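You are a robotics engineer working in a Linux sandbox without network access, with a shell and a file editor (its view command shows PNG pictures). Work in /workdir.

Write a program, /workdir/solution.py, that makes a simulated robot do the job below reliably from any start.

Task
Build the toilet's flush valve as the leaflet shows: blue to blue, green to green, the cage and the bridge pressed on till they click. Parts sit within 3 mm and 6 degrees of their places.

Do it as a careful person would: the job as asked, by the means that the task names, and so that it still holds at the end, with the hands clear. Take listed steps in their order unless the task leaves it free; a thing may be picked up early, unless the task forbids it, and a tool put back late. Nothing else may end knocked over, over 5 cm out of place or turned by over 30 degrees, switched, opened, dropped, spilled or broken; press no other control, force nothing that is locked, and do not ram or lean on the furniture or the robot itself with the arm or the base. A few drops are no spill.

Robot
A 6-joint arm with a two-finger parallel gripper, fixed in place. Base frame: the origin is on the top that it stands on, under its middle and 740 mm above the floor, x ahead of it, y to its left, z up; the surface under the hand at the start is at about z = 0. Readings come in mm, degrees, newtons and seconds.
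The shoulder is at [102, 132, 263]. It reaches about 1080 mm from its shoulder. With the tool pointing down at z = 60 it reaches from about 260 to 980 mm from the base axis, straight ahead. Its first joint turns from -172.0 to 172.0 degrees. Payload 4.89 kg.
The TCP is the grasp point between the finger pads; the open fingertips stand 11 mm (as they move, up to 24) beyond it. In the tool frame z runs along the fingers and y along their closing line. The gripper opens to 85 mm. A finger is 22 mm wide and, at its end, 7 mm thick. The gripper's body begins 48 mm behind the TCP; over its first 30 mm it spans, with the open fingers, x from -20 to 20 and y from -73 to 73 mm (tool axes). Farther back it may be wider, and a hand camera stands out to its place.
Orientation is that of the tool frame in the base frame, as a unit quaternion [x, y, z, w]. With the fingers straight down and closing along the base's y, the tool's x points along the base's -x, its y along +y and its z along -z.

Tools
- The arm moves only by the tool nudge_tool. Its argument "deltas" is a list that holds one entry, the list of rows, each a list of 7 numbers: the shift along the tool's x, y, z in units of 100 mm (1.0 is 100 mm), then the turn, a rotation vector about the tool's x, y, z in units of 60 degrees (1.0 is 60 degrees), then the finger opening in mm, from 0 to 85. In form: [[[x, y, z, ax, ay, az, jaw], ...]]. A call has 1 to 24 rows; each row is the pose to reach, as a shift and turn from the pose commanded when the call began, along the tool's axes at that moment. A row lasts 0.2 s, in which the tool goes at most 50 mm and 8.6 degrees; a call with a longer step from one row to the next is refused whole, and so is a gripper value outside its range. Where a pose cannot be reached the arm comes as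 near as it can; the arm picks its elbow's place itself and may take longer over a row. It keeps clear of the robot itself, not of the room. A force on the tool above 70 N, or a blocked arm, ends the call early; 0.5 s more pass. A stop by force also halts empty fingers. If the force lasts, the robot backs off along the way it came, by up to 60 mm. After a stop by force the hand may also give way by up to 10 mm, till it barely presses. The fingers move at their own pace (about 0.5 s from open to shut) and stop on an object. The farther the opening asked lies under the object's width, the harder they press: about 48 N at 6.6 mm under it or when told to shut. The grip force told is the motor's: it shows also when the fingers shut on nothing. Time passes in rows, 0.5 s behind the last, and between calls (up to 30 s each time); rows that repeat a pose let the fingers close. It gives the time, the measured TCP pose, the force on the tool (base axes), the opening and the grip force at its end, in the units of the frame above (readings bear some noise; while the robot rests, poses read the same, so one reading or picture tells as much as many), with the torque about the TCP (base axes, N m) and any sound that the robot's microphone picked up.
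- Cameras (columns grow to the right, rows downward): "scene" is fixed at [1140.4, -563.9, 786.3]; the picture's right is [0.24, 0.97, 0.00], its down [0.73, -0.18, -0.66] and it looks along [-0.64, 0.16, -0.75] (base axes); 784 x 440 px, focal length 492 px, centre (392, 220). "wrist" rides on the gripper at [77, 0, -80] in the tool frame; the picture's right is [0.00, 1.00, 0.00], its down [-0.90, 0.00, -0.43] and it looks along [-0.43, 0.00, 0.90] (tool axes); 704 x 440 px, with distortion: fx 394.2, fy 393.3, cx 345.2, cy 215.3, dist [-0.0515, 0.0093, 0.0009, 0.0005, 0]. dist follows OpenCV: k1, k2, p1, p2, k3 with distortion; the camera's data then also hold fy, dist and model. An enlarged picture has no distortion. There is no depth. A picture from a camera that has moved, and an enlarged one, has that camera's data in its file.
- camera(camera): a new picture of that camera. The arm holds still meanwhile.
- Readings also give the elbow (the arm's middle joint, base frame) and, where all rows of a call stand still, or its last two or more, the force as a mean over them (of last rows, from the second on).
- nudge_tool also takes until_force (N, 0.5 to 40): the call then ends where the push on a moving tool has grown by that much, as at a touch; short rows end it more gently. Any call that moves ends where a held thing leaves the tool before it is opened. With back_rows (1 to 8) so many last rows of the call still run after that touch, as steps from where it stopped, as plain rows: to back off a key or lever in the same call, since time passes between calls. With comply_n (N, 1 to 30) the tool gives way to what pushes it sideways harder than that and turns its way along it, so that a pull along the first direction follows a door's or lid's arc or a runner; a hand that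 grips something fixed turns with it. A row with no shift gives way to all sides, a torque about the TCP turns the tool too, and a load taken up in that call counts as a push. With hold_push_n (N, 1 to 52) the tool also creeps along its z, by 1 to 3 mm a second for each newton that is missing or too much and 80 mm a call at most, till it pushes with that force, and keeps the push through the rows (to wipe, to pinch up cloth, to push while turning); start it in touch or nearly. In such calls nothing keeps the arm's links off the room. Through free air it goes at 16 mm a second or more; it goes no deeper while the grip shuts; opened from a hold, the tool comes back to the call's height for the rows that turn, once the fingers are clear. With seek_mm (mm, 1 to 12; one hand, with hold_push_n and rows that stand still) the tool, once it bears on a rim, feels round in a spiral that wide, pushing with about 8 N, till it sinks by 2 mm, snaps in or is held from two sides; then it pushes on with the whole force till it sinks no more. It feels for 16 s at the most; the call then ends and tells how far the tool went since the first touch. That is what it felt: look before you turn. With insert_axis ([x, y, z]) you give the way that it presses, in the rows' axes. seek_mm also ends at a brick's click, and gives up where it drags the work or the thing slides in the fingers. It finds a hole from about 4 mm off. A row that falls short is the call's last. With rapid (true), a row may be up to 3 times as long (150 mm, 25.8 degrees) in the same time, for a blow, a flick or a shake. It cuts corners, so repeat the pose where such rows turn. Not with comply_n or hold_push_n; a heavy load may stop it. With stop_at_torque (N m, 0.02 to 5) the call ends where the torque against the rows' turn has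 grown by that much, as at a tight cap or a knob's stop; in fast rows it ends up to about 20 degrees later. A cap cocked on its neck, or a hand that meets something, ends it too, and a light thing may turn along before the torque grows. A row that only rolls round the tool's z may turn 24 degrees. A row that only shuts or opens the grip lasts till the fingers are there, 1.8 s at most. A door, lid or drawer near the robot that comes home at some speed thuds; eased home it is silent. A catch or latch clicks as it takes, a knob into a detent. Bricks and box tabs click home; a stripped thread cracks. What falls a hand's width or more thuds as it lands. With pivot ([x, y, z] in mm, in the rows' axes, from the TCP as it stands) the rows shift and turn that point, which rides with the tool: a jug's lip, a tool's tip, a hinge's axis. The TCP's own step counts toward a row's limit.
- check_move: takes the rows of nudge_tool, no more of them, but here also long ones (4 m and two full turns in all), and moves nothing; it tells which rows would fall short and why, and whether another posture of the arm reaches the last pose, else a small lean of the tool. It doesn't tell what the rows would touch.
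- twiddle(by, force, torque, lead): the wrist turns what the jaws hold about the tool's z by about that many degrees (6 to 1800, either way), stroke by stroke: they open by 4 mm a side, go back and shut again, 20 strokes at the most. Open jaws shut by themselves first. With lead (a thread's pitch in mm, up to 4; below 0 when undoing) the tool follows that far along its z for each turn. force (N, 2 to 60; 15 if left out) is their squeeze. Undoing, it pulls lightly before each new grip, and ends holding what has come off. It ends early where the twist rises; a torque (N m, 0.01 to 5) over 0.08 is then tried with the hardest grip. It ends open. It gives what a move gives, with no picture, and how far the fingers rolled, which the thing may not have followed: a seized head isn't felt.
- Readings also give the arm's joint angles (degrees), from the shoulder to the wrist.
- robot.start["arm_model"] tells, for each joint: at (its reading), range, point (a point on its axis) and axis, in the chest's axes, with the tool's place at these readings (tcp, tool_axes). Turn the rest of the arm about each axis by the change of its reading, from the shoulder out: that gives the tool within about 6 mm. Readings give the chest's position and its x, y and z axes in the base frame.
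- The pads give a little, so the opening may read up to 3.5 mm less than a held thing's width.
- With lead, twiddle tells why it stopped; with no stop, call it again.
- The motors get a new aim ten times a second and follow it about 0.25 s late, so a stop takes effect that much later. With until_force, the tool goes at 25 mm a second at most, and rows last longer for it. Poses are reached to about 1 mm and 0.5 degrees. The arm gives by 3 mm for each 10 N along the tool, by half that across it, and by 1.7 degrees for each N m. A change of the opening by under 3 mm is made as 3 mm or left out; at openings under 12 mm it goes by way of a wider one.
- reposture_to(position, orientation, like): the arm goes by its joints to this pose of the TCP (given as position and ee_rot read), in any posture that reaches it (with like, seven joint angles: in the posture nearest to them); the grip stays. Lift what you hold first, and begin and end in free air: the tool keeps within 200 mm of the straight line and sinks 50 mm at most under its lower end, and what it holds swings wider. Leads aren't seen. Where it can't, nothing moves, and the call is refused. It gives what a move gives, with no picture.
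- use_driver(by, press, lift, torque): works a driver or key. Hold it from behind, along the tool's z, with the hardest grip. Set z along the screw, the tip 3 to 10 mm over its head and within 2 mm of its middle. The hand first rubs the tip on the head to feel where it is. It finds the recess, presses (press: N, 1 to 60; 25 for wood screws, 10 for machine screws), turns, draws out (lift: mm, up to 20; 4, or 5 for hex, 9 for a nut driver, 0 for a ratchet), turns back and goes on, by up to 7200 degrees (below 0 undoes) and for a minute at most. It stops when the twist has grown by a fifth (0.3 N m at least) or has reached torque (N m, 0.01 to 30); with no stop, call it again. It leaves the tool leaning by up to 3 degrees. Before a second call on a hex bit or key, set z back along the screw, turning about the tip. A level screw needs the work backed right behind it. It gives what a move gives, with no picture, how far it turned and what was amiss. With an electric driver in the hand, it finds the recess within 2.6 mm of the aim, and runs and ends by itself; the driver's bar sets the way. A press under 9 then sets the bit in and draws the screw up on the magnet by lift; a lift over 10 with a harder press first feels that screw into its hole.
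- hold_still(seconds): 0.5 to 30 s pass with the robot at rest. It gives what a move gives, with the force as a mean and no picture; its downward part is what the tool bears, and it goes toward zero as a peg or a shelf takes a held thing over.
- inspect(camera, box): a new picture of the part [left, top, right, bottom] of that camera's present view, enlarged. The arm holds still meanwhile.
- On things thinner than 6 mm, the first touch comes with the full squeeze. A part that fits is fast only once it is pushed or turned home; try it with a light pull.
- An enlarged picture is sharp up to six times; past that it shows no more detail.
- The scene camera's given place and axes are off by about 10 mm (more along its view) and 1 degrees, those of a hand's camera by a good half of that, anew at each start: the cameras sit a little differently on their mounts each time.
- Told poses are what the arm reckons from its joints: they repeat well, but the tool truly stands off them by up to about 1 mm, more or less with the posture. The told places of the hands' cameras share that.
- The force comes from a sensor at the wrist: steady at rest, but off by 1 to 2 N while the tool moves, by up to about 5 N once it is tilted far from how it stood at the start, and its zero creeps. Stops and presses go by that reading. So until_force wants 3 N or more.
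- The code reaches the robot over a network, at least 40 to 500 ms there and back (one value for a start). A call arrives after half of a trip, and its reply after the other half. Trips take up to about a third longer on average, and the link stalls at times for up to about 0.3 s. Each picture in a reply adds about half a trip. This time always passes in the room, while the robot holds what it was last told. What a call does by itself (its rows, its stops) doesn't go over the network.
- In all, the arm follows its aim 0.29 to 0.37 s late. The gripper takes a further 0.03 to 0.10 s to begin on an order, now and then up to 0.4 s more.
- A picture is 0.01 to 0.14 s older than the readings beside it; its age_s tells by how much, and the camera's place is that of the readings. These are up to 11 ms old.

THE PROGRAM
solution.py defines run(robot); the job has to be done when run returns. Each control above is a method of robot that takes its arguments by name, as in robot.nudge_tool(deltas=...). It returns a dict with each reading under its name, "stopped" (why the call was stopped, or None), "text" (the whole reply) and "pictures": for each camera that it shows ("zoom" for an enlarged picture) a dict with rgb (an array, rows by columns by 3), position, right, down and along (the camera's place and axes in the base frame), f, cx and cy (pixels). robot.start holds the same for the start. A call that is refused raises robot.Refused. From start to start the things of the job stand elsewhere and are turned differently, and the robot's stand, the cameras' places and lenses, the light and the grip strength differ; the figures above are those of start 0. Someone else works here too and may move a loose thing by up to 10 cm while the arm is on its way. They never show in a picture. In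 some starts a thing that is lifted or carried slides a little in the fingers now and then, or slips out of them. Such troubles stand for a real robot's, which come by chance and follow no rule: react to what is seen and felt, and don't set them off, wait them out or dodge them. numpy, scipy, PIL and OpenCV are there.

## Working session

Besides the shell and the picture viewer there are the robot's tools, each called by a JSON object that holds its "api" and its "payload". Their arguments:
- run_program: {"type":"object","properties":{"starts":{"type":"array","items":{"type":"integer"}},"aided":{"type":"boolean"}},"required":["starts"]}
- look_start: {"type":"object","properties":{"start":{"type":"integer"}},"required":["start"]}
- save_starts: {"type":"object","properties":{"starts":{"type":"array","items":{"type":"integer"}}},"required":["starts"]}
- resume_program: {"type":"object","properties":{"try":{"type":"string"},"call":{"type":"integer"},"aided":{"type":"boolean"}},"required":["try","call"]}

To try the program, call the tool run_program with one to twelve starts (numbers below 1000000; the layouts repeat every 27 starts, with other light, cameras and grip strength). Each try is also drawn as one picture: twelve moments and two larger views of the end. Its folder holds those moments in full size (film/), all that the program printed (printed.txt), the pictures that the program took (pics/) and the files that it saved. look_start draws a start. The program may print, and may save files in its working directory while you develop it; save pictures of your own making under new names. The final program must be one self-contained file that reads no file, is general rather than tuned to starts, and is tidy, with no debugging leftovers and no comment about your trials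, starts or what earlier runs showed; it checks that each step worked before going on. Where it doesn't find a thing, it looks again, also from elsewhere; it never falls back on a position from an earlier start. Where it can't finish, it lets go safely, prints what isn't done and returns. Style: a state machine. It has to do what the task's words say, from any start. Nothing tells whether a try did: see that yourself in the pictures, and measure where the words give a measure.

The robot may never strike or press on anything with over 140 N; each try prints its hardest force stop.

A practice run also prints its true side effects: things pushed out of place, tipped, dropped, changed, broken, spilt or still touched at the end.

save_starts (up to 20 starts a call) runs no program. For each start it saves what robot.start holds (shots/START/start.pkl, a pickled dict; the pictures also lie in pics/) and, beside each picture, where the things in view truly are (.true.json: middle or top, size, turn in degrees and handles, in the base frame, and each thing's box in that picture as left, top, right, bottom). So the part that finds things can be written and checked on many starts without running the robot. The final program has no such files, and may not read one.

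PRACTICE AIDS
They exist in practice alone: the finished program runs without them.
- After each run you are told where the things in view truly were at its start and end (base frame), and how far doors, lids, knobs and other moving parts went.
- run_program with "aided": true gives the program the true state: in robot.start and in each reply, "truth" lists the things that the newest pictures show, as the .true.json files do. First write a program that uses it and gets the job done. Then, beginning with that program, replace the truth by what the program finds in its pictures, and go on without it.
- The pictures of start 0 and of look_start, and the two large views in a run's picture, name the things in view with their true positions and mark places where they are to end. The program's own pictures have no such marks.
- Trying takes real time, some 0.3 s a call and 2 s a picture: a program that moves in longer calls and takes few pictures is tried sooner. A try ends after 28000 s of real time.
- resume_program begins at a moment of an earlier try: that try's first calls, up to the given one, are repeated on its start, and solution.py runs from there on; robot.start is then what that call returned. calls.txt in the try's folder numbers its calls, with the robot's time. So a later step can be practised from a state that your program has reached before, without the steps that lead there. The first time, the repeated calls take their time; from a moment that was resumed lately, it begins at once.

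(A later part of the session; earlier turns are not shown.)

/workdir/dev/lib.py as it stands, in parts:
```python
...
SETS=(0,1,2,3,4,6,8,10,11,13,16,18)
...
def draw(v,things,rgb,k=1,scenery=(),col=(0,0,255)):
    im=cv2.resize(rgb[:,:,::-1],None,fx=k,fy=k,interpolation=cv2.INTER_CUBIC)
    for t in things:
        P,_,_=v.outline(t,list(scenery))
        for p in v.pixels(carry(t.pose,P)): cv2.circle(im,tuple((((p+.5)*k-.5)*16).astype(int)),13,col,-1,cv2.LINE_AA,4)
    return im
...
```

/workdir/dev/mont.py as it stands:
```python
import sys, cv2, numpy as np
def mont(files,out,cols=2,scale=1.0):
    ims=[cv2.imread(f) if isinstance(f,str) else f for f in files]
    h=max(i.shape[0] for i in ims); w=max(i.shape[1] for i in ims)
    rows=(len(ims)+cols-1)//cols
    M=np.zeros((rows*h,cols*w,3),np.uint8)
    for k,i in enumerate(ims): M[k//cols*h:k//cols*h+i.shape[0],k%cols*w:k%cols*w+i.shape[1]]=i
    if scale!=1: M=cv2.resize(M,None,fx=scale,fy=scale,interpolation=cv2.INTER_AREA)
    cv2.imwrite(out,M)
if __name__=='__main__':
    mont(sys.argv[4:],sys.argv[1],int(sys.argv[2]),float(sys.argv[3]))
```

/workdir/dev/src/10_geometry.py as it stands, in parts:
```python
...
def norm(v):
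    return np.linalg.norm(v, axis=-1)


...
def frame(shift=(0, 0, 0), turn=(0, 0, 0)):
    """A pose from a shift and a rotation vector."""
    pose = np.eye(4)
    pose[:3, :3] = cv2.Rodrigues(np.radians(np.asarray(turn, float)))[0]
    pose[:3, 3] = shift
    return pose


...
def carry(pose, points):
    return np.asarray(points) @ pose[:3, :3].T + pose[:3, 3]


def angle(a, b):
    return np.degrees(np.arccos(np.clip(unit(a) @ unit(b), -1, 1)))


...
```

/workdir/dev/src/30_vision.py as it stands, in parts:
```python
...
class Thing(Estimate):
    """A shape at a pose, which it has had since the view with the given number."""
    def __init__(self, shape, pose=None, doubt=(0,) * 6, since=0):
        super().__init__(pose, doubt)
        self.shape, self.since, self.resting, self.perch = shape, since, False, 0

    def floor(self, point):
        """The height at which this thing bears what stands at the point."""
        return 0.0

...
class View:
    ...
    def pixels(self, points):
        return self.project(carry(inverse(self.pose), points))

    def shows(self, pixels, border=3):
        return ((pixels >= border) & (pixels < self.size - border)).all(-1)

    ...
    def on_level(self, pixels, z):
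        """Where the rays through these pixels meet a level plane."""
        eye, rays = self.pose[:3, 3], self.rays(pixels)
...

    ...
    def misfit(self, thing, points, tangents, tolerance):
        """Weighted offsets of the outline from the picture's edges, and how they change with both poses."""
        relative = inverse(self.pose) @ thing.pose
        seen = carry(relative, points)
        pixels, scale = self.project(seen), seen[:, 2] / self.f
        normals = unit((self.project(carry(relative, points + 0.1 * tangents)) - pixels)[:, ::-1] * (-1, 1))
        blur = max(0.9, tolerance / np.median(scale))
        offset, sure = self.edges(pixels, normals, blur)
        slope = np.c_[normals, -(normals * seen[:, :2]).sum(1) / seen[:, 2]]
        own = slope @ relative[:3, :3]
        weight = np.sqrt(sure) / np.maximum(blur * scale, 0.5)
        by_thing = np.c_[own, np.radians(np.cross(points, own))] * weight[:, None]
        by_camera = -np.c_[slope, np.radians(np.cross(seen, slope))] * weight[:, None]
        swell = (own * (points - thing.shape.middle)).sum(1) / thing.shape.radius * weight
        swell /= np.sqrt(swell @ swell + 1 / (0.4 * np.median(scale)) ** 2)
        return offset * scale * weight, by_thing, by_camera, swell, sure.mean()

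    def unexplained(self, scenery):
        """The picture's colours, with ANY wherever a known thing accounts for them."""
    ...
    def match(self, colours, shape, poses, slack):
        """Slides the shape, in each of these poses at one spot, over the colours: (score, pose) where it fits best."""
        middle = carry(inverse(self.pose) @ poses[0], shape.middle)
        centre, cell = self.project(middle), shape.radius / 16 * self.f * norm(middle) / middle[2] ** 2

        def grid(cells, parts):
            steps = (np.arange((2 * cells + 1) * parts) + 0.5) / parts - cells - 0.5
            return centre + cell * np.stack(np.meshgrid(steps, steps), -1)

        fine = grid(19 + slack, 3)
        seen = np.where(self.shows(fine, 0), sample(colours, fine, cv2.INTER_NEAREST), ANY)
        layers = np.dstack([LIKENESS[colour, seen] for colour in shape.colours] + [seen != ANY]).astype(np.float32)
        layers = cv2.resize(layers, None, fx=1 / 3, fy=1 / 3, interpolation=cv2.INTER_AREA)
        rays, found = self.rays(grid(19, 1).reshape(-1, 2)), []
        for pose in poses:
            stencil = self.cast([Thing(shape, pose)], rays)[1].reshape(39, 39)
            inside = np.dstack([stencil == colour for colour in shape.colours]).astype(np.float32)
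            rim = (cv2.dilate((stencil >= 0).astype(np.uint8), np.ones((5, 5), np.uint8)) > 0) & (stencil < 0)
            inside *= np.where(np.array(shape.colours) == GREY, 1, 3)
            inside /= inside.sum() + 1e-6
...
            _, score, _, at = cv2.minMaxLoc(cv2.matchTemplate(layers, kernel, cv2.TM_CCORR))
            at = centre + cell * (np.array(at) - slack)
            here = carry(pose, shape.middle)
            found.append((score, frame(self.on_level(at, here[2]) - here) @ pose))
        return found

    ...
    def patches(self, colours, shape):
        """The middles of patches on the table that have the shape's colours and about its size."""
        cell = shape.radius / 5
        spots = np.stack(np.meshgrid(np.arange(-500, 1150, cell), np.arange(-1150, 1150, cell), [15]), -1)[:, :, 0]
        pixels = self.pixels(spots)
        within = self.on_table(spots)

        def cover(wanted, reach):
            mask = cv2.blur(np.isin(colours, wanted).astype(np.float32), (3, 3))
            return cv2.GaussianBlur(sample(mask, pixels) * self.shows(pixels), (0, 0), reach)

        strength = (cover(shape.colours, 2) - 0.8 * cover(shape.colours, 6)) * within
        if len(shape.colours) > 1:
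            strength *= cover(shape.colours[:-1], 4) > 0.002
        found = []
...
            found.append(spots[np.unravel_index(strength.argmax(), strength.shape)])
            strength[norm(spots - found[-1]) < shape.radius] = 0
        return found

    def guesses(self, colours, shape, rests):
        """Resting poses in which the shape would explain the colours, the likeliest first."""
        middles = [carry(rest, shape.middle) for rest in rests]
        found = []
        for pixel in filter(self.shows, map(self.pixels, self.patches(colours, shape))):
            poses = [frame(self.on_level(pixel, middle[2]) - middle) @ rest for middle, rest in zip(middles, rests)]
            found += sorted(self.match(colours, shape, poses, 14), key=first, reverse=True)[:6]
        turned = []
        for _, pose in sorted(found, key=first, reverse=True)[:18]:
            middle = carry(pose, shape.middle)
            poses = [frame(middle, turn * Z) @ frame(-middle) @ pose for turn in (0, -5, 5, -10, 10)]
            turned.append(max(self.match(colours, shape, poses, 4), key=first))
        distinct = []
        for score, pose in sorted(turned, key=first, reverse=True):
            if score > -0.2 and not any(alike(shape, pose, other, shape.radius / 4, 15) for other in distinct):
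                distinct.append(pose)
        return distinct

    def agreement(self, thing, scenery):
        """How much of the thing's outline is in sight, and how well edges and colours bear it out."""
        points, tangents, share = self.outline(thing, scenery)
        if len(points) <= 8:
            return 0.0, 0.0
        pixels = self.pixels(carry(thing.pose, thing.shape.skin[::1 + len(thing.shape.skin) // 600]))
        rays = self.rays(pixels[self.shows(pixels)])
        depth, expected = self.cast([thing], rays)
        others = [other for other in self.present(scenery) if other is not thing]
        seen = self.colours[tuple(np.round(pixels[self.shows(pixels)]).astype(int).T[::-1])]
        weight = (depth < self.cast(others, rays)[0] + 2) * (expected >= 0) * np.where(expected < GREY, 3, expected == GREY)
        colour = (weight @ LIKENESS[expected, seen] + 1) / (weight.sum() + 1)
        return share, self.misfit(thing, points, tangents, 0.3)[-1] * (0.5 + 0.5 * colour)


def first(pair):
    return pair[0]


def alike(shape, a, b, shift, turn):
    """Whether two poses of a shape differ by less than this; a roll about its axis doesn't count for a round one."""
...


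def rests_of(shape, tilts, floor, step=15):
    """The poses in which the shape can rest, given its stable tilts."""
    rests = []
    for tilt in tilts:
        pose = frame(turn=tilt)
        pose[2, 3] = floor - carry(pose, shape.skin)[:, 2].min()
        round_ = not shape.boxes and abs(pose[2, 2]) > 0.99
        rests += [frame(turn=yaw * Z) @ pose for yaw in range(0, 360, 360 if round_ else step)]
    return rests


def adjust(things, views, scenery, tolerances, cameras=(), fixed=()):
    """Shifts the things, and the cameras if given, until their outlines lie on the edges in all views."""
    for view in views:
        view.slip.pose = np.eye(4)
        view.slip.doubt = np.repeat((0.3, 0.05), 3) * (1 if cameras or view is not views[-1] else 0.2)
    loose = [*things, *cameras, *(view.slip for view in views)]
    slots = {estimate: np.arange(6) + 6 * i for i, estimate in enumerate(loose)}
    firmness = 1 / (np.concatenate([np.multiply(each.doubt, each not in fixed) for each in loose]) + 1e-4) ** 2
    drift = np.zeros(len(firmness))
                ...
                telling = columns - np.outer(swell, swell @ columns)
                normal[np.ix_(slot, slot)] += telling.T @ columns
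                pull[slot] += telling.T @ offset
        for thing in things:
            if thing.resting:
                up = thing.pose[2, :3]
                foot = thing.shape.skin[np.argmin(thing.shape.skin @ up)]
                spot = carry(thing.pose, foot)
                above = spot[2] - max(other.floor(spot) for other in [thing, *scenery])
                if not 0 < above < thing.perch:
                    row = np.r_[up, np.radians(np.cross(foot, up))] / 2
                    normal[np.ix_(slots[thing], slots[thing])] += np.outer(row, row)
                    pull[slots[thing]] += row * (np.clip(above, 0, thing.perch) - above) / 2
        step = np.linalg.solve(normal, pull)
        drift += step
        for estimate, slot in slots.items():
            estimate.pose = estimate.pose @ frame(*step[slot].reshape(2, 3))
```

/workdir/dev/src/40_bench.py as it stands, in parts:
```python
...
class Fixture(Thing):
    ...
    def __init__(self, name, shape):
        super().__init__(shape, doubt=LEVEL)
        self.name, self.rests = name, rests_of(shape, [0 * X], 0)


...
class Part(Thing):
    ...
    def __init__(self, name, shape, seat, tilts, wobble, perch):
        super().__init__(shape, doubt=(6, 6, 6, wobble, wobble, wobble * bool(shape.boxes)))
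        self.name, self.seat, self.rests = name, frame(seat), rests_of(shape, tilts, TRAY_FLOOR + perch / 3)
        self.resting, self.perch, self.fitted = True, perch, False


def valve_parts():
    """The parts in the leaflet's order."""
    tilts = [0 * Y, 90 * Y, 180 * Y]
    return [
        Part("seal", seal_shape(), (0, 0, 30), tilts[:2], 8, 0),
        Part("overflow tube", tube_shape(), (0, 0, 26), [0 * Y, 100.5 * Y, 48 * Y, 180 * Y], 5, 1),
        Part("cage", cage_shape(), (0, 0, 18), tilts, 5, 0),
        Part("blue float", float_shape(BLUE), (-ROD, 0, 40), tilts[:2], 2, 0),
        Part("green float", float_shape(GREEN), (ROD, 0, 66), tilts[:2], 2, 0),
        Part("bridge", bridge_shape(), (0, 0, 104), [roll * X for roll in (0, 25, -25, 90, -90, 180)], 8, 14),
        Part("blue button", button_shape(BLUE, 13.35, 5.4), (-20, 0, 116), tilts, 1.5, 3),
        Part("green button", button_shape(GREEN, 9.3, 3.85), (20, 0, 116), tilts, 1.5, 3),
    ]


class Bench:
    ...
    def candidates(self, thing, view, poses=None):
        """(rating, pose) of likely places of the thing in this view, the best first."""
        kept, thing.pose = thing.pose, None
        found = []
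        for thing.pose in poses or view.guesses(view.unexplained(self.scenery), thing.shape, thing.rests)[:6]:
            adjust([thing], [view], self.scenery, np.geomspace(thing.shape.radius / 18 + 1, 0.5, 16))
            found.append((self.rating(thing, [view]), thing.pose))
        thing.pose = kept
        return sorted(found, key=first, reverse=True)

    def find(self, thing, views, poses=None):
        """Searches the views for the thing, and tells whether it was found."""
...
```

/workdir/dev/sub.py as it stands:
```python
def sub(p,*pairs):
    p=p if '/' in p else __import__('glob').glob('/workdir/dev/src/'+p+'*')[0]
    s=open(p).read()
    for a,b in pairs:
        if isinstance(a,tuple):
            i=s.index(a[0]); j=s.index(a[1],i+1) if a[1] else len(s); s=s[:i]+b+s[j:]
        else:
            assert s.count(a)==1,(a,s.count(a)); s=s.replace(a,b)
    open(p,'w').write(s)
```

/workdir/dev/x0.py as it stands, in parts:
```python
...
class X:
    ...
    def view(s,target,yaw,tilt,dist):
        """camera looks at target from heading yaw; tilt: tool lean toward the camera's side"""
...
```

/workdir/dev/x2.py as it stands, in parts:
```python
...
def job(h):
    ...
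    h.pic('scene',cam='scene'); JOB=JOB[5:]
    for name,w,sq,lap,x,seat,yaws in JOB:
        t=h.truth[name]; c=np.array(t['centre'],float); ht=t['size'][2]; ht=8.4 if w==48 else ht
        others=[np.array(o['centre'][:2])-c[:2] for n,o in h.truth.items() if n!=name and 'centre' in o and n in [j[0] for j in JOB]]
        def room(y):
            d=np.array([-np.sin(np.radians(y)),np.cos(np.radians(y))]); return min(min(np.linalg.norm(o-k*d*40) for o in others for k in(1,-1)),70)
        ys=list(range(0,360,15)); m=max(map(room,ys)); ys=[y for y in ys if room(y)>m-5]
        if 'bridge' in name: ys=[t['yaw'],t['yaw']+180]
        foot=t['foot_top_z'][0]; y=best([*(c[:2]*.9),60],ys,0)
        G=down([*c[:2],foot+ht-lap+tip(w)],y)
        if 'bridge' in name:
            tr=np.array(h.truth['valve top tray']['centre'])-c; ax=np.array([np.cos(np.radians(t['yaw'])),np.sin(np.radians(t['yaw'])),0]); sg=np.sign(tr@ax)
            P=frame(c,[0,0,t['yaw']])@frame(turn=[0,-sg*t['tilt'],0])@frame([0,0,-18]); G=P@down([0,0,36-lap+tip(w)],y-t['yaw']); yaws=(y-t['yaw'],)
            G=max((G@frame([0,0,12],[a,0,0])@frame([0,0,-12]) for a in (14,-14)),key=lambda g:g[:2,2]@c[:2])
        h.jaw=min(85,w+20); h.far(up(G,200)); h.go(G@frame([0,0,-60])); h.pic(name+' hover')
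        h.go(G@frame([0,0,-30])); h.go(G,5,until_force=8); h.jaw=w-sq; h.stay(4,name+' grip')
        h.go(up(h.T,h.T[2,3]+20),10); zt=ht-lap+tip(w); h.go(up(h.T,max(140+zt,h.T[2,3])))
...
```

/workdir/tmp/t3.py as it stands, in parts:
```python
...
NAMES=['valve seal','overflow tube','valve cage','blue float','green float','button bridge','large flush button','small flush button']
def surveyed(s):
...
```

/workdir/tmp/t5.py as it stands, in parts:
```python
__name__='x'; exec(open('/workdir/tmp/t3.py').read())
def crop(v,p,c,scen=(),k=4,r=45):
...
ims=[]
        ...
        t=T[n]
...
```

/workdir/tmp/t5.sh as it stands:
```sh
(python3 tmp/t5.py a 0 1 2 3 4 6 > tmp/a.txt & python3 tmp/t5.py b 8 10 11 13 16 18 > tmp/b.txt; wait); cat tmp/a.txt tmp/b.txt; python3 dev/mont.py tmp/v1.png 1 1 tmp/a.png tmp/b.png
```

```bash
cd /workdir; python3 - <<'E'
exec(open('dev/sub.py').read())
sub('30',('1 / (0.4 * np.median(scale)) ** 2','1 / (0.45 * blur * np.median(scale)) ** 2'))
sub('40',('(-20, 0, 116), tilts, 1.5, 3)','(-20, 0, 116), tilts, 1.5, 4)'),('(20, 0, 116), tilts, 1.5, 3)','(20, 0, 116), tilts, 1.5, 4)'))
E
cat > tmp/t6.py <<'E'
__name__='x'; exec(open('/workdir/tmp/t3.py').read())
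for s in SETS[int(sys.argv[1])::2]:
    b,T=surveyed(s)
    for j in (3,4): b.find(b.parts[j],b.views[1:])
    for i in (5,6)[:1+(s==1)]:
      p=b.parts[i]; t=T[NAMES[i]]; c=np.array(t['centre'],float)
      for v in b.views[1:]:
        if not v.shows(v.pixels(c),20): continue
        d=lambda g:(int(norm(carry(g,p.shape.middle)-c)),int(angle(g[:3,2],Z)),int((np.degrees(np.arctan2(g[1,0],g[0,0]))-t['yaw']+180)%360-180))
        print(s,i,t['tilt'],[(round(float(r),2),d(g)) for r,g in b.candidates(p,v)][:5])
E
(python3 tmp/t6.py 0 > tmp/a.txt & python3 tmp/t6.py 1 > tmp/b.txt; wait); cat tmp/a.txt tmp/b.txt
```

```text
0 5 9 [(0.54, (30, 160, 177)), (0.52, (29, 163, -2)), (0.35, (37, 84, -3)), (0.33, (36, 83, 176)), (0.17, (139, 82, -140))]
2 5 0 [(0.66, (2, 0, 0)), (0.51, (6, 159, 0)), (0.5, (2, 88, -1)), (0.45, (2, 88, 178)), (0.44, (3, 30, -3))]
4 5 2 [(0.63, (1, 1, 0)), (0.45, (5, 15, -2)), (0.4, (3, 88, -1)), (0.38, (8, 168, -1)), (0.38, (3, 88, 178))]
4 5 2 [(0.63, (0, 1, 0)), (0.54, (5, 21, 0)), (0.51, (3, 16, -1)), (0.44, (2, 90, -2)), (0.4, (4, 162, 0))]
8 5 2 [(0.62, (1, 1, 0)), (0.61, (1, 1, 0)), (0.39, (3, 88, -2)), (0.39, (6, 157, -1)), (0.35, (9, 108, -1))]
8 5 2 [(0.55, (1, 0, 0)), (0.5, (9, 160, -4)), (0.44, (7, 24, 0)), (0.41, (2, 89, 1)), (0.37, (2, 89, -178))]
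11 5 24 [(0.61, (1, 24, 0)), (0.43, (3, 99, -2)), (0.34, (14, 174, -1)), (0.33, (16, 88, -15)), (0.2, (29, 85, 163))]
16 5 90 [(0.3, (22, 86, 1)), (0.14, (232, 15, 2)), (0.14, (236, 42, 20)), (0.11, (184, 19, -46)), (0.1, (188, 22, 136))]
16 5 90 [(0.07, (223, 87, 105)), (0.07, (223, 86, -74)), (0.07, (226, 90, -67)), (0.07, (226, 90, 112))]
16 5 90 [(0.18, (179, 94, -32)), (0.18, (200, 85, -42)), (0.16, (195, 10, -48)), (0.16, (198, 38, -43)), (0.15, (184, 173, -25))]
1 5 2 [(0.43, (3, 1, 1)), (0.4, (17, 154, 13)), (0.37, (9, 35, 1)), (0.32, (22, 25, 9)), (0.26, (23, 100, 22))]
1 5 2 [(0.57, (2, 1, 0)), (0.56, (1, 1, 0)), (0.41, (6, 88, 6)), (0.25, (316, 17, 15)), (0.22, (299, 19, 15))]
1 6 0 [(0.53, (5, 0, 100)), (0.38, (330, 89, 116)), (0.37, (331, 90, -73)), (0.32, (332, 89, 134)), (0.31, (333, 88, 83))]
3 5 0 [(0.69, (1, 0, 0)), (0.45, (10, 40, 2)), (0.38, (15, 86, 7)), (0.13, (139, 108, -15)), (0.13, (138, 108, 164))]
6 5 90 [(0.61, (3, 89, 0)), (0.43, (35, 108, -6)), (0.25, (20, 10, 1)), (0.15, (110, 96, 135)), (0.15, (110, 96, -44))]
10 5 2 [(0.69, (1, 2, 0)), (0.69, (1, 2, 0)), (0.68, (2, 2, 0)), (0.57, (17, 178, 0)), (0.45, (28, 90, 0))]
13 5 0 [(0.59, (2, 1, 0)), (0.43, (7, 23, 3)), (0.37, (17, 85, 7)), (0.33, (10, 88, -165)), (0.11, (164, 13, -107))]
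18 5 8 [(0.46, (3, 89, 8)), (0.45, (13, 26, 0)), (0.39, (19, 27, 0)), (0.39, (5, 159, 3)), (0.34, (17, 93, 8))]
18 5 8 [(0.65, (0, 8, 0)), (0.33, (52, 93, -78)), (0.33, (52, 93, 101)), (0.33, (60, 12, -80)), (0.31, (61, 13, 99))]
18 5 8 [(0.67, (6, 8, 0)), (0.67, (3, 8, 0)), (0.49, (23, 168, 0)), (0.4, (27, 87, 0)), (0.26, (763, 32, -80))]
```

```bash
cd /workdir; cat > tmp/t7.py <<'E'
__name__='x'; exec(open('/workdir/tmp/t3.py').read())
PAL=np.array([(90,120,90),(120,170,220),(0,0,255),(255,60,0),(0,220,0),(200,200,200),(0,0,0)],np.uint8)
ims=[]
for s,i,k in ((0,5,3),(16,5,1)):
    b,T=surveyed(s)
    for j in (3,4): b.find(b.parts[j],b.views[1:])
    p=b.parts[i]; t=T[NAMES[i]]; c=np.array(t['centre'],float); v=b.views[k]; x,y=v.pixels(c).astype(int)
    col=v.unexplained(b.scenery); G=v.guesses(col,p.shape,p.rests)
    ims+=[cv2.resize(a[max(0,y-120):y+120,max(0,x-120):x+120],None,fx=1.5,fy=1.5,interpolation=cv2.INTER_NEAREST) for a in (draw(v,[Thing(p.shape,G[0])],v.rgb),PAL[col])]
    d=lambda g:(int(norm(carry(g,p.shape.middle)-c)),int(angle(g[:3,2],Z)),int((np.degrees(np.arctan2(g[1,0],g[0,0]))-t['yaw']+180)%360-180))
    print(s,t['foot_top_z'],t['tilt'],[int(norm((q-c)[:2])) for q in v.patches(col,p.shape)],'guess',[d(g) for g in G][:10])
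mont(ims,'tmp/v1.png',4)
E
python3 tmp/t7.py
```

```text
0 [0.0, 58.0] 9 [486, 409, 510, 12, 519, 432, 563, 74, 144, 87] guess [(24, 179, -1), (23, 90, -1), (139, 90, -131), (139, 90, 49), (23, 90, 179), (21, 179, 179), (7, 25, 3), (4, 0, -1)]
16 [0.0, 38.0] 90 [13, 65, 91, 209, 195] guess [(11, 90, 0), (233, 0, 5), (190, 25, -40), (232, 25, 14), (196, 25, 145), (255, 25, 54), (233, 0, -170), (237, 25, 10), (15, 90, -180), (30, 90, 0)]
```

View /workdir/tmp/v1.png

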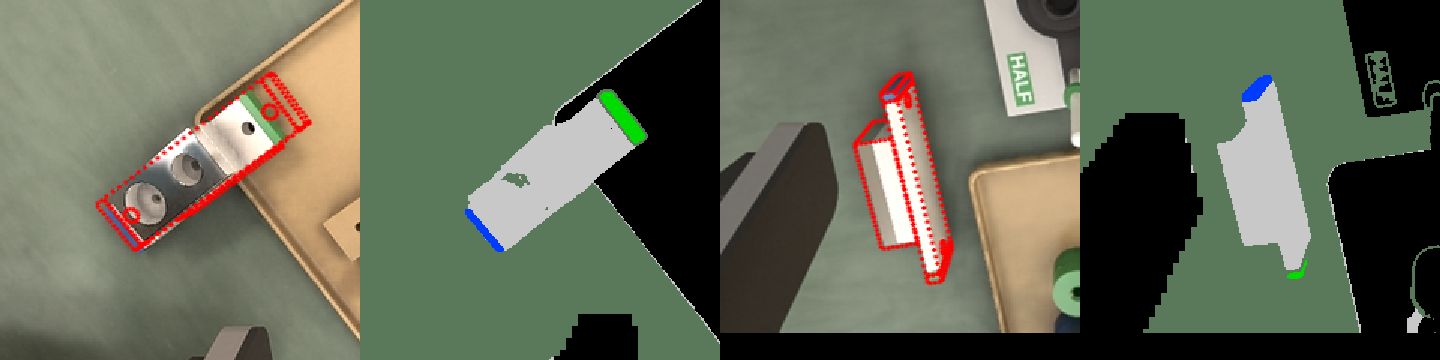

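```bash
cd /workdir; python3 - <<'E'
exec(open('dev/sub.py').read())
sub('30',(('    def guesses(','    def agreement'),'''    def guesses(self, shape, rests, scenery):
        """Resting poses in which the shape would account for unexplained colours, the likeliest first."""
        colours, found = self.unexplained(scenery), []
        for spot in self.patches(colours, shape):
            for rest in rests:
                middle = carry(rest, shape.middle)
                place = self.on_level(self.pixels(spot), middle[2] + floor_at(spot, scenery))
                yaws = [0] if abs(rest[2, 2]) > 0.99 and not shape.boxes else range(0, 360, 15)
                poses = [frame(place, yaw * Z) @ frame(-middle) @ rest for yaw in yaws]
                found += sorted(self.match(colours, shape, poses, 14), key=first, reverse=True)[:2]
        turned = []
        for _, pose in sorted(found, key=first, reverse=True)[:24]:
            middle = carry(pose, shape.middle)
            poses = [frame(middle, turn * Z) @ frame(-middle) @ pose for turn in (0, -5, 5, -10, 10)]
            turned.append(max(self.match(colours, shape, poses, 4), key=first))
        distinct, least = [], max([0.3] + [score for score, _ in turned]) - 0.5
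        for score, pose in sorted(turned, key=first, reverse=True):
            if score > least and not any(alike(shape, pose, other, shape.radius / 10, 8) for other in distinct):
                distinct.append(pose)
        return distinct[:10]

'''),
(('def rests_of','def adjust'),'''def floor_at(point, scenery):
    return max([0.0] + [thing.floor(point) for thing in scenery])


def rests_of(shape, tilts):
    """The shape's poses on the floor in each of these tilts."""
    return [frame(-carry(frame(turn=tilt), shape.skin)[:, 2].min() * Z, tilt) for tilt in tilts]


'''),('max(other.floor(spot) for other in [thing, *scenery])','floor_at(spot, scenery)'),
('''        found = []
        while len(found) < 10 and strength.max() > 0.05:''','''        found, least = [], max(0.05, strength.max() / 5)
        while len(found) < 6 and strength.max() > least:'''),
('''            kernel = np.dstack([2 * inside - rim[..., None] / (rim.sum() + 1e-6), -inside.sum(2)]).astype(np.float32)
''','''            around = rim / (rim.sum() + 1e-6) - (stencil == ANY) / ((stencil >= 0).sum() + 1e-6) / 2
            kernel = np.dstack([2 * inside - around[..., None], -inside.sum(2)]).astype(np.float32)
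'''))
sub('40',('rests_of(shape, [0 * X], 0)','[np.eye(4)]'),('rests_of(shape, tilts, TRAY_FLOOR + perch / 3)','rests_of(shape, tilts)'),
('''        self.resting, self.perch''','''        self.rests += [frame(0.7 * perch * Z)] * (perch > 5)
        self.resting, self.perch'''),
('[roll * X for roll in (0, 25, -25, 90, -90, 180)]','tilts[::2] + [25 * X, -25 * X, 90 * X, -90 * X, 10 * Y, -10 * Y]'),
('view.guesses(view.unexplained(self.scenery), thing.shape, thing.rests)[:6]','view.guesses(thing.shape, thing.rests, self.scenery)'))
E
(python3 tmp/t6.py 0 > tmp/a.txt & python3 tmp/t6.py 1 > tmp/b.txt; wait); cut -c1-110 tmp/a.txt tmp/b.txt; sh tmp/t5.sh 2>/dev/null
```

```text
0 5 9 [(0.69, (1, 8, 0)), (0.68, (5, 12, 0)), (0.68, (4, 12, 0)), (0.68, (4, 12, 0)), (0.57, (2, 9, 0))]
2 5 0 [(0.68, (1, 0, 0)), (0.67, (1, 0, 0)), (0.67, (2, 0, 0)), (0.66, (2, 0, 0)), (0.65, (4, 0, 0))]
4 5 2 [(0.63, (0, 1, 0)), (0.63, (0, 1, 0)), (0.63, (0, 1, 0)), (0.62, (1, 1, 0)), (0.48, (2, 8, -1))]
4 5 2 [(0.63, (0, 1, 0)), (0.63, (1, 1, 0)), (0.63, (0, 1, 0)), (0.63, (1, 1, 0)), (0.63, (1, 1, 0))]
8 5 2 [(0.61, (1, 1, 0)), (0.61, (1, 1, 0)), (0.61, (1, 1, 0)), (0.61, (1, 1, 0)), (0.6, (2, 1, 0))]
8 5 2 [(0.55, (1, 0, 0)), (0.55, (1, 0, 0)), (0.55, (1, 0, 0)), (0.54, (1, 0, 0)), (0.43, (6, 24, 0))]
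11 5 24 [(0.6, (1, 24, 0)), (0.52, (2, 10, 0)), (0.51, (3, 10, 0)), (0.51, (1, 10, 0)), (0.48, (1, 97, 0))]
16 5 90 [(0.5, (7, 72, 0)), (0.36, (5, 50, -1)), (0.17, (231, 10, 2)), (0.16, (238, 2, 1)), (0.16, (237, 2, 1)
16 5 90 [(0.1, (232, 13, -177)), (0.1, (233, 14, -176)), (0.09, (228, 10, -6)), (0.09, (232, 11, 1)), (0.09, (
16 5 90 [(0.24, (202, 86, -30)), (0.17, (193, 6, -49)), (0.17, (191, 25, -27)), (0.17, (194, 14, -50)), (0.17,
1 5 2 [(0.44, (3, 3, 0)), (0.41, (7, 12, -2)), (0.38, (9, 30, 2)), (0.36, (8, 34, 1)), (0.35, (16, 13, 11))]
1 5 2 [(0.57, (1, 1, 0)), (0.57, (2, 1, 0)), (0.56, (1, 1, 0)), (0.56, (2, 2, 0)), (0.53, (2, 6, 0))]
1 6 0 [(0.54, (5, 0, 90)), (0.43, (333, 179, -89)), (0.33, (234, 87, -20)), (0.31, (334, 89, 133)), (0.25, (32
3 5 0 [(0.69, (0, 0, 0)), (0.69, (1, 0, 0)), (0.69, (1, 0, 0)), (0.69, (2, 0, 0)), (0.69, (2, 0, 0))]
6 5 90 [(0.61, (2, 89, 0)), (0.55, (2, 89, -179)), (0.4, (33, 103, -6)), (0.3, (25, 12, 5)), (0.29, (26, 12, 4
10 5 2 [(0.69, (1, 2, 0)), (0.69, (1, 2, 0)), (0.69, (1, 2, 0)), (0.69, (1, 2, 0)), (0.69, (2, 2, 0))]
13 5 0 [(0.61, (3, 1, 0)), (0.6, (3, 1, 0)), (0.6, (2, 0, 0)), (0.59, (2, 1, 0)), (0.59, (1, 1, 0))]
18 5 8 [(0.58, (1, 7, 0)), (0.53, (0, 9, 0)), (0.53, (1, 9, 0)), (0.53, (1, 9, 0)), (0.53, (2, 9, 0))]
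18 5 8 [(0.65, (1, 8, 0)), (0.65, (1, 8, 0)), (0.65, (0, 8, 0)), (0.46, (4, 26, 4)), (0.45, (8, 17, 2))]
18 5 8 [(0.67, (1, 7, 0)), (0.67, (1, 7, 0)), (0.67, (2, 7, 0)), (0.67, (4, 8, 0)), (0.66, (0, 6, 0))]
 0 |0.78  0.8   1/0   |0.73  1.7   1/0   |0.65  0.9   0/0   |0.64  1.4   1/0   |0.71  0.9   0/0   |0.69  1.6   9/9   |0.61  1.5   1/0   |      none      17.6
 1 |0.72  0.7   2/0   |0.66  1.8   0/0   |0.52  0.7  90/90  |0.63  1.1   2/0   |0.67  1.0   1/0   |0.63  1.7   1/2   |0.49  5.7   4/0   |0.48  1.5   1/0   13.8
 2 |0.72  4.1   2/0   |0.73  3.8   0/0   |0.52  3.5  89/90  |0.64  3.9   1/0   |0.66  2.8   1/0   |0.62  1.6   0/0   |0.60  2.7   2/0   |0.52  3.1   2/0   12.4
 3 |0.75  2.0   2/0   |0.68  2.9   4/3   |0.62  2.6   0/0   |0.73  0.7   0/0   |0.71  0.5   0/0   |0.72  1.0   0/0   |0.64  1.0   1/0   |0.62  1.4   1/0   12.2
 4 |0.71  0.5   1/0   |0.69  0.4   0/0   |0.60  1.0  91/90  |0.59  1.4   2/0   |0.63  1.0   1/0   |0.67  0.5   1/2   |0.58  2.0   2/0   |0.56  1.6   3/0   11.0
 6 |0.73  0.9   1/0   |0.71  1.0   0/0   |0.62  0.9  91/90  |0.71  2.1   1/0   |0.71  1.6   1/0   |0.61  2.9  89/90  |0.54  2.2   1/0   |0.63  1.7   1/0   13.6
 8 |0.73  1.2   2/0   |0.66  2.2   3/3   |0.58  1.5   1/0   |0.61  1.1   1/0   |0.63  0.8   1/0   |0.62  1.3   1/2   |0.53  1.5   3/0   |0.54  1.2   2/0   11.2
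10 |0.70  1.6   1/0   |0.67  1.3   0/0   |0.59  0.9  91/90  |0.60  2.4   2/0   |0.68  2.0   2/0   |0.69  1.8   2/2   |0.57  1.6   1/0   |0.55  1.7   0/0   11.1
11 |0.73  2.2   1/0   |0.71  1.9   0/0   |0.65  1.8  90/90  |0.73  1.1   1/0   |0.64  1.6   1/0   |0.64  1.4  24/24  |0.62  0.9   1/0   |0.58  1.3   1/0   12.0
13 |0.74  1.2   0/0   |0.68  0.6   1/0   |0.61  1.8   0/0   |0.68  1.0   2/0   |0.61  0.8   1/0   |0.59  1.3   1/0   |0.59  1.3 178/180 |0.62  1.7   2/0   10.2
16 |0.72  0.9   2/0   |0.71  1.5   0/0   |0.67  0.3  91/90  |0.64  1.8   4/0   |0.69  1.7   1/0   |0.48  5.7  74/90  |0.60  1.3   1/0   |0.54  1.2   1/0   13.8
18 |0.69  1.2   2/0   |0.73  1.3   3/3   |0.58  2.7  87/90  |0.69  1.5   1/0   |0.69  1.3   0/0   |0.69  0.8   8/8   |0.52  2.0   1/0   |0.59  1.0   1/0   13.0
```

```bash
cd /workdir; python3 - <<'E'
exec(open('dev/sub.py').read())
sub('30',('''        found, least = [], max(0.05, strength.max() / 5)
        while len(found) < 6 and strength.max() > least:''','''        found = []
        while len(found) < 7 and strength.max() > 0.03:'''))
sub('40',('np.geomspace(thing.shape.radius / 18 + 1, 0.5, 16)','np.geomspace(thing.shape.radius / 40 + 1, 0.5, 16)'))
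E
(python3 tmp/t6.py 0 > tmp/a.txt & python3 tmp/t6.py 1 > tmp/b.txt; wait); cut -c1-70 tmp/a.txt tmp/b.txt | paste - -; sh tmp/t5.sh 2>/dev/null | cut -c60-; python3 tmp/t3.py | cut -c1-60
```

```text
0 5 9 [(0.69, (1, 8, 0)), (0.68, (5, 12, 0)), (0.58, (5, 3, 0)), (0.54	2 5 0 [(0.67, (1, 0, 0)), (0.67, (1, 0, 0)), (0.66, (2, 0, 0)), (0.65,
4 5 2 [(0.63, (0, 1, 0)), (0.63, (0, 1, 0)), (0.63, (0, 1, 0)), (0.62,	4 5 2 [(0.63, (1, 1, 0)), (0.63, (0, 1, 0)), (0.63, (1, 1, 0)), (0.63,
8 5 2 [(0.61, (1, 1, 0)), (0.61, (1, 1, 0)), (0.61, (2, 1, 0)), (0.43,	8 5 2 [(0.55, (1, 1, 0)), (0.55, (1, 0, 0)), (0.55, (1, 0, 0)), (0.54,
11 5 24 [(0.6, (1, 24, 0)), (0.52, (1, 11, 0)), (0.52, (2, 11, 0)), (0	16 5 90 [(0.61, (2, 89, 0)), (0.26, (11, 33, -8)), (0.17, (232, 8, 2))
16 5 90 [(0.09, (232, 15, -176)), (0.09, (233, 14, 2)), (0.09, (232, 9	16 5 90 [(0.25, (202, 87, -30)), (0.18, (195, 14, -44)), (0.17, (205, 
1 5 2 [(0.44, (2, 1, 0)), (0.37, (8, 35, 1)), (0.36, (8, 30, 3)), (0.3	1 5 2 [(0.57, (1, 1, 0)), (0.57, (2, 1, 0)), (0.57, (2, 1, 0)), (0.56,
1 6 0 [(0.54, (6, 0, 90)), (0.44, (333, 179, -90)), (0.35, (329, 91, -	3 5 0 [(0.69, (0, 0, 0)), (0.69, (1, 0, 0)), (0.69, (2, 0, 0)), (0.69,
6 5 90 [(0.61, (2, 89, 0)), (0.5, (30, 90, 0)), (0.31, (22, 14, -9)), 	10 5 2 [(0.69, (1, 2, 0)), (0.69, (1, 2, 0)), (0.67, (16, 178, 0)), (0
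13 5 0 [(0.6, (2, 1, 0)), (0.59, (2, 1, 0)), (0.59, (1, 1, 0)), (0.44,	18 5 8 [(0.56, (13, 10, -2)), (0.55, (11, 10, -2)), (0.53, (0, 9, 0)),
18 5 8 [(0.65, (0, 8, 0)), (0.65, (1, 8, 0)), (0.65, (1, 8, 0)), (0.45	18 5 8 [(0.67, (1, 7, 0)), (0.67, (0, 7, 0)), (0.67, (3, 7, 0)), (0.66
 |0.63  1.4   0/0   |0.70  0.9   0/0   |0.70  1.6   9/9   |0.60  1.6   1/0   |      none      19.2
 |0.63  1.1   2/0   |0.67  1.0   2/0   |0.63  1.7   1/2   |0.49  5.6   4/0   |0.48  1.5   1/0   16.9
 |0.69  3.9   1/0   |0.68  2.8   1/0   |0.59  1.5   0/0   |0.59  2.9   3/0   |0.55  3.1   2/0   16.1
 |0.73  0.8   1/0   |0.71  0.5   0/0   |0.72  1.0   0/0   |0.64  1.0   1/0   |0.62  1.4   1/0   15.0
 |0.59  1.4   2/0   |0.62  1.0   1/0   |0.66  0.5   1/2   |0.59  2.0   2/0   |0.56  1.6   3/0   12.7
 |0.73  2.1   1/0   |0.73  1.6   1/0   |0.65  2.9  89/90  |0.62  2.2   1/0   |0.66  1.7   1/0   17.5
 |0.61  1.1   1/0   |0.63  0.8   1/0   |0.61  1.3   1/2   |0.52  1.5   3/0   |0.54  1.2   2/0   13.5
 |0.59  2.6   1/0   |0.70  2.0   2/0   |0.70  1.8   2/2   |0.58  1.6   1/0   |0.55  1.8   0/0   14.4
 |0.73  1.1   1/0   |0.64  1.6   1/0   |0.64  1.4  24/24  |0.62  1.0   1/0   |0.58  1.3   1/0   14.5
 |0.68  1.0   2/0   |0.61  0.8   1/0   |0.59  1.2   1/0   |0.60  1.3 178/180 |0.63  1.7   2/0   13.1
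 |0.67  1.8   4/0   |0.69  1.7   1/0   |0.61  1.9  90/90  |0.61  1.3   1/0   |0.53  1.1   2/0   17.5
 |0.69  1.5   1/0   |0.68  1.2   0/0   |0.69  0.8   8/8   |0.54  2.0   1/0   |0.59  1.0   1/0   16.2
 0 | 0.71 1.1  0.3  | none | 0.61 1.3 -0.1 bod[0.11 0.51 0.1
 1 | 0.62 1.2  0.4  | 0.76 0.9 -0.2  | 0.55 0.9  0.1 top[0.1
 2 | 0.68 2.1  0.6  | 0.71 0.2  0.2  | 0.63 3.0  0.7 bod[0.0
 3 | 0.71 1.1  0.5  | 0.75 1.3  0.1  | 0.71 0.5  0.2 top[0.0
 4 | 0.69 0.1  0.3  | 0.76 0.7 -0.2  | 0.66 0.2  0.0 bod[0.0
 6 | 0.68 0.7  0.3  | 0.74 1.0  0.1  | 0.69 1.6  0.0 top[0.1
 8 | 0.69 0.9 -0.5  | 0.74 1.4 -0.2  | 0.56 0.8 -0.0 top[0.1
10 | 0.65 1.6 -0.3  | 0.75 0.4 -0.1  | 0.60 1.7 -0.2 top[0.1
11 | 0.69 1.5 -0.3  | 0.73 1.7  0.3  | 0.62 2.7  0.2 bod[0.4
13 | 0.64 1.2 -0.4  | 0.46 1.4 -0.3  | 0.71 0.5 -0.1 top[0.1
16 | 0.68 0.7 -0.3  | 0.75 1.3 -0.5  | 0.70 0.9 -0.2 top[0.1
18 | 0.69 0.9  0.5  | 0.74 1.0 -0.2  | 0.67 0.8  0.2 top[0.1
```

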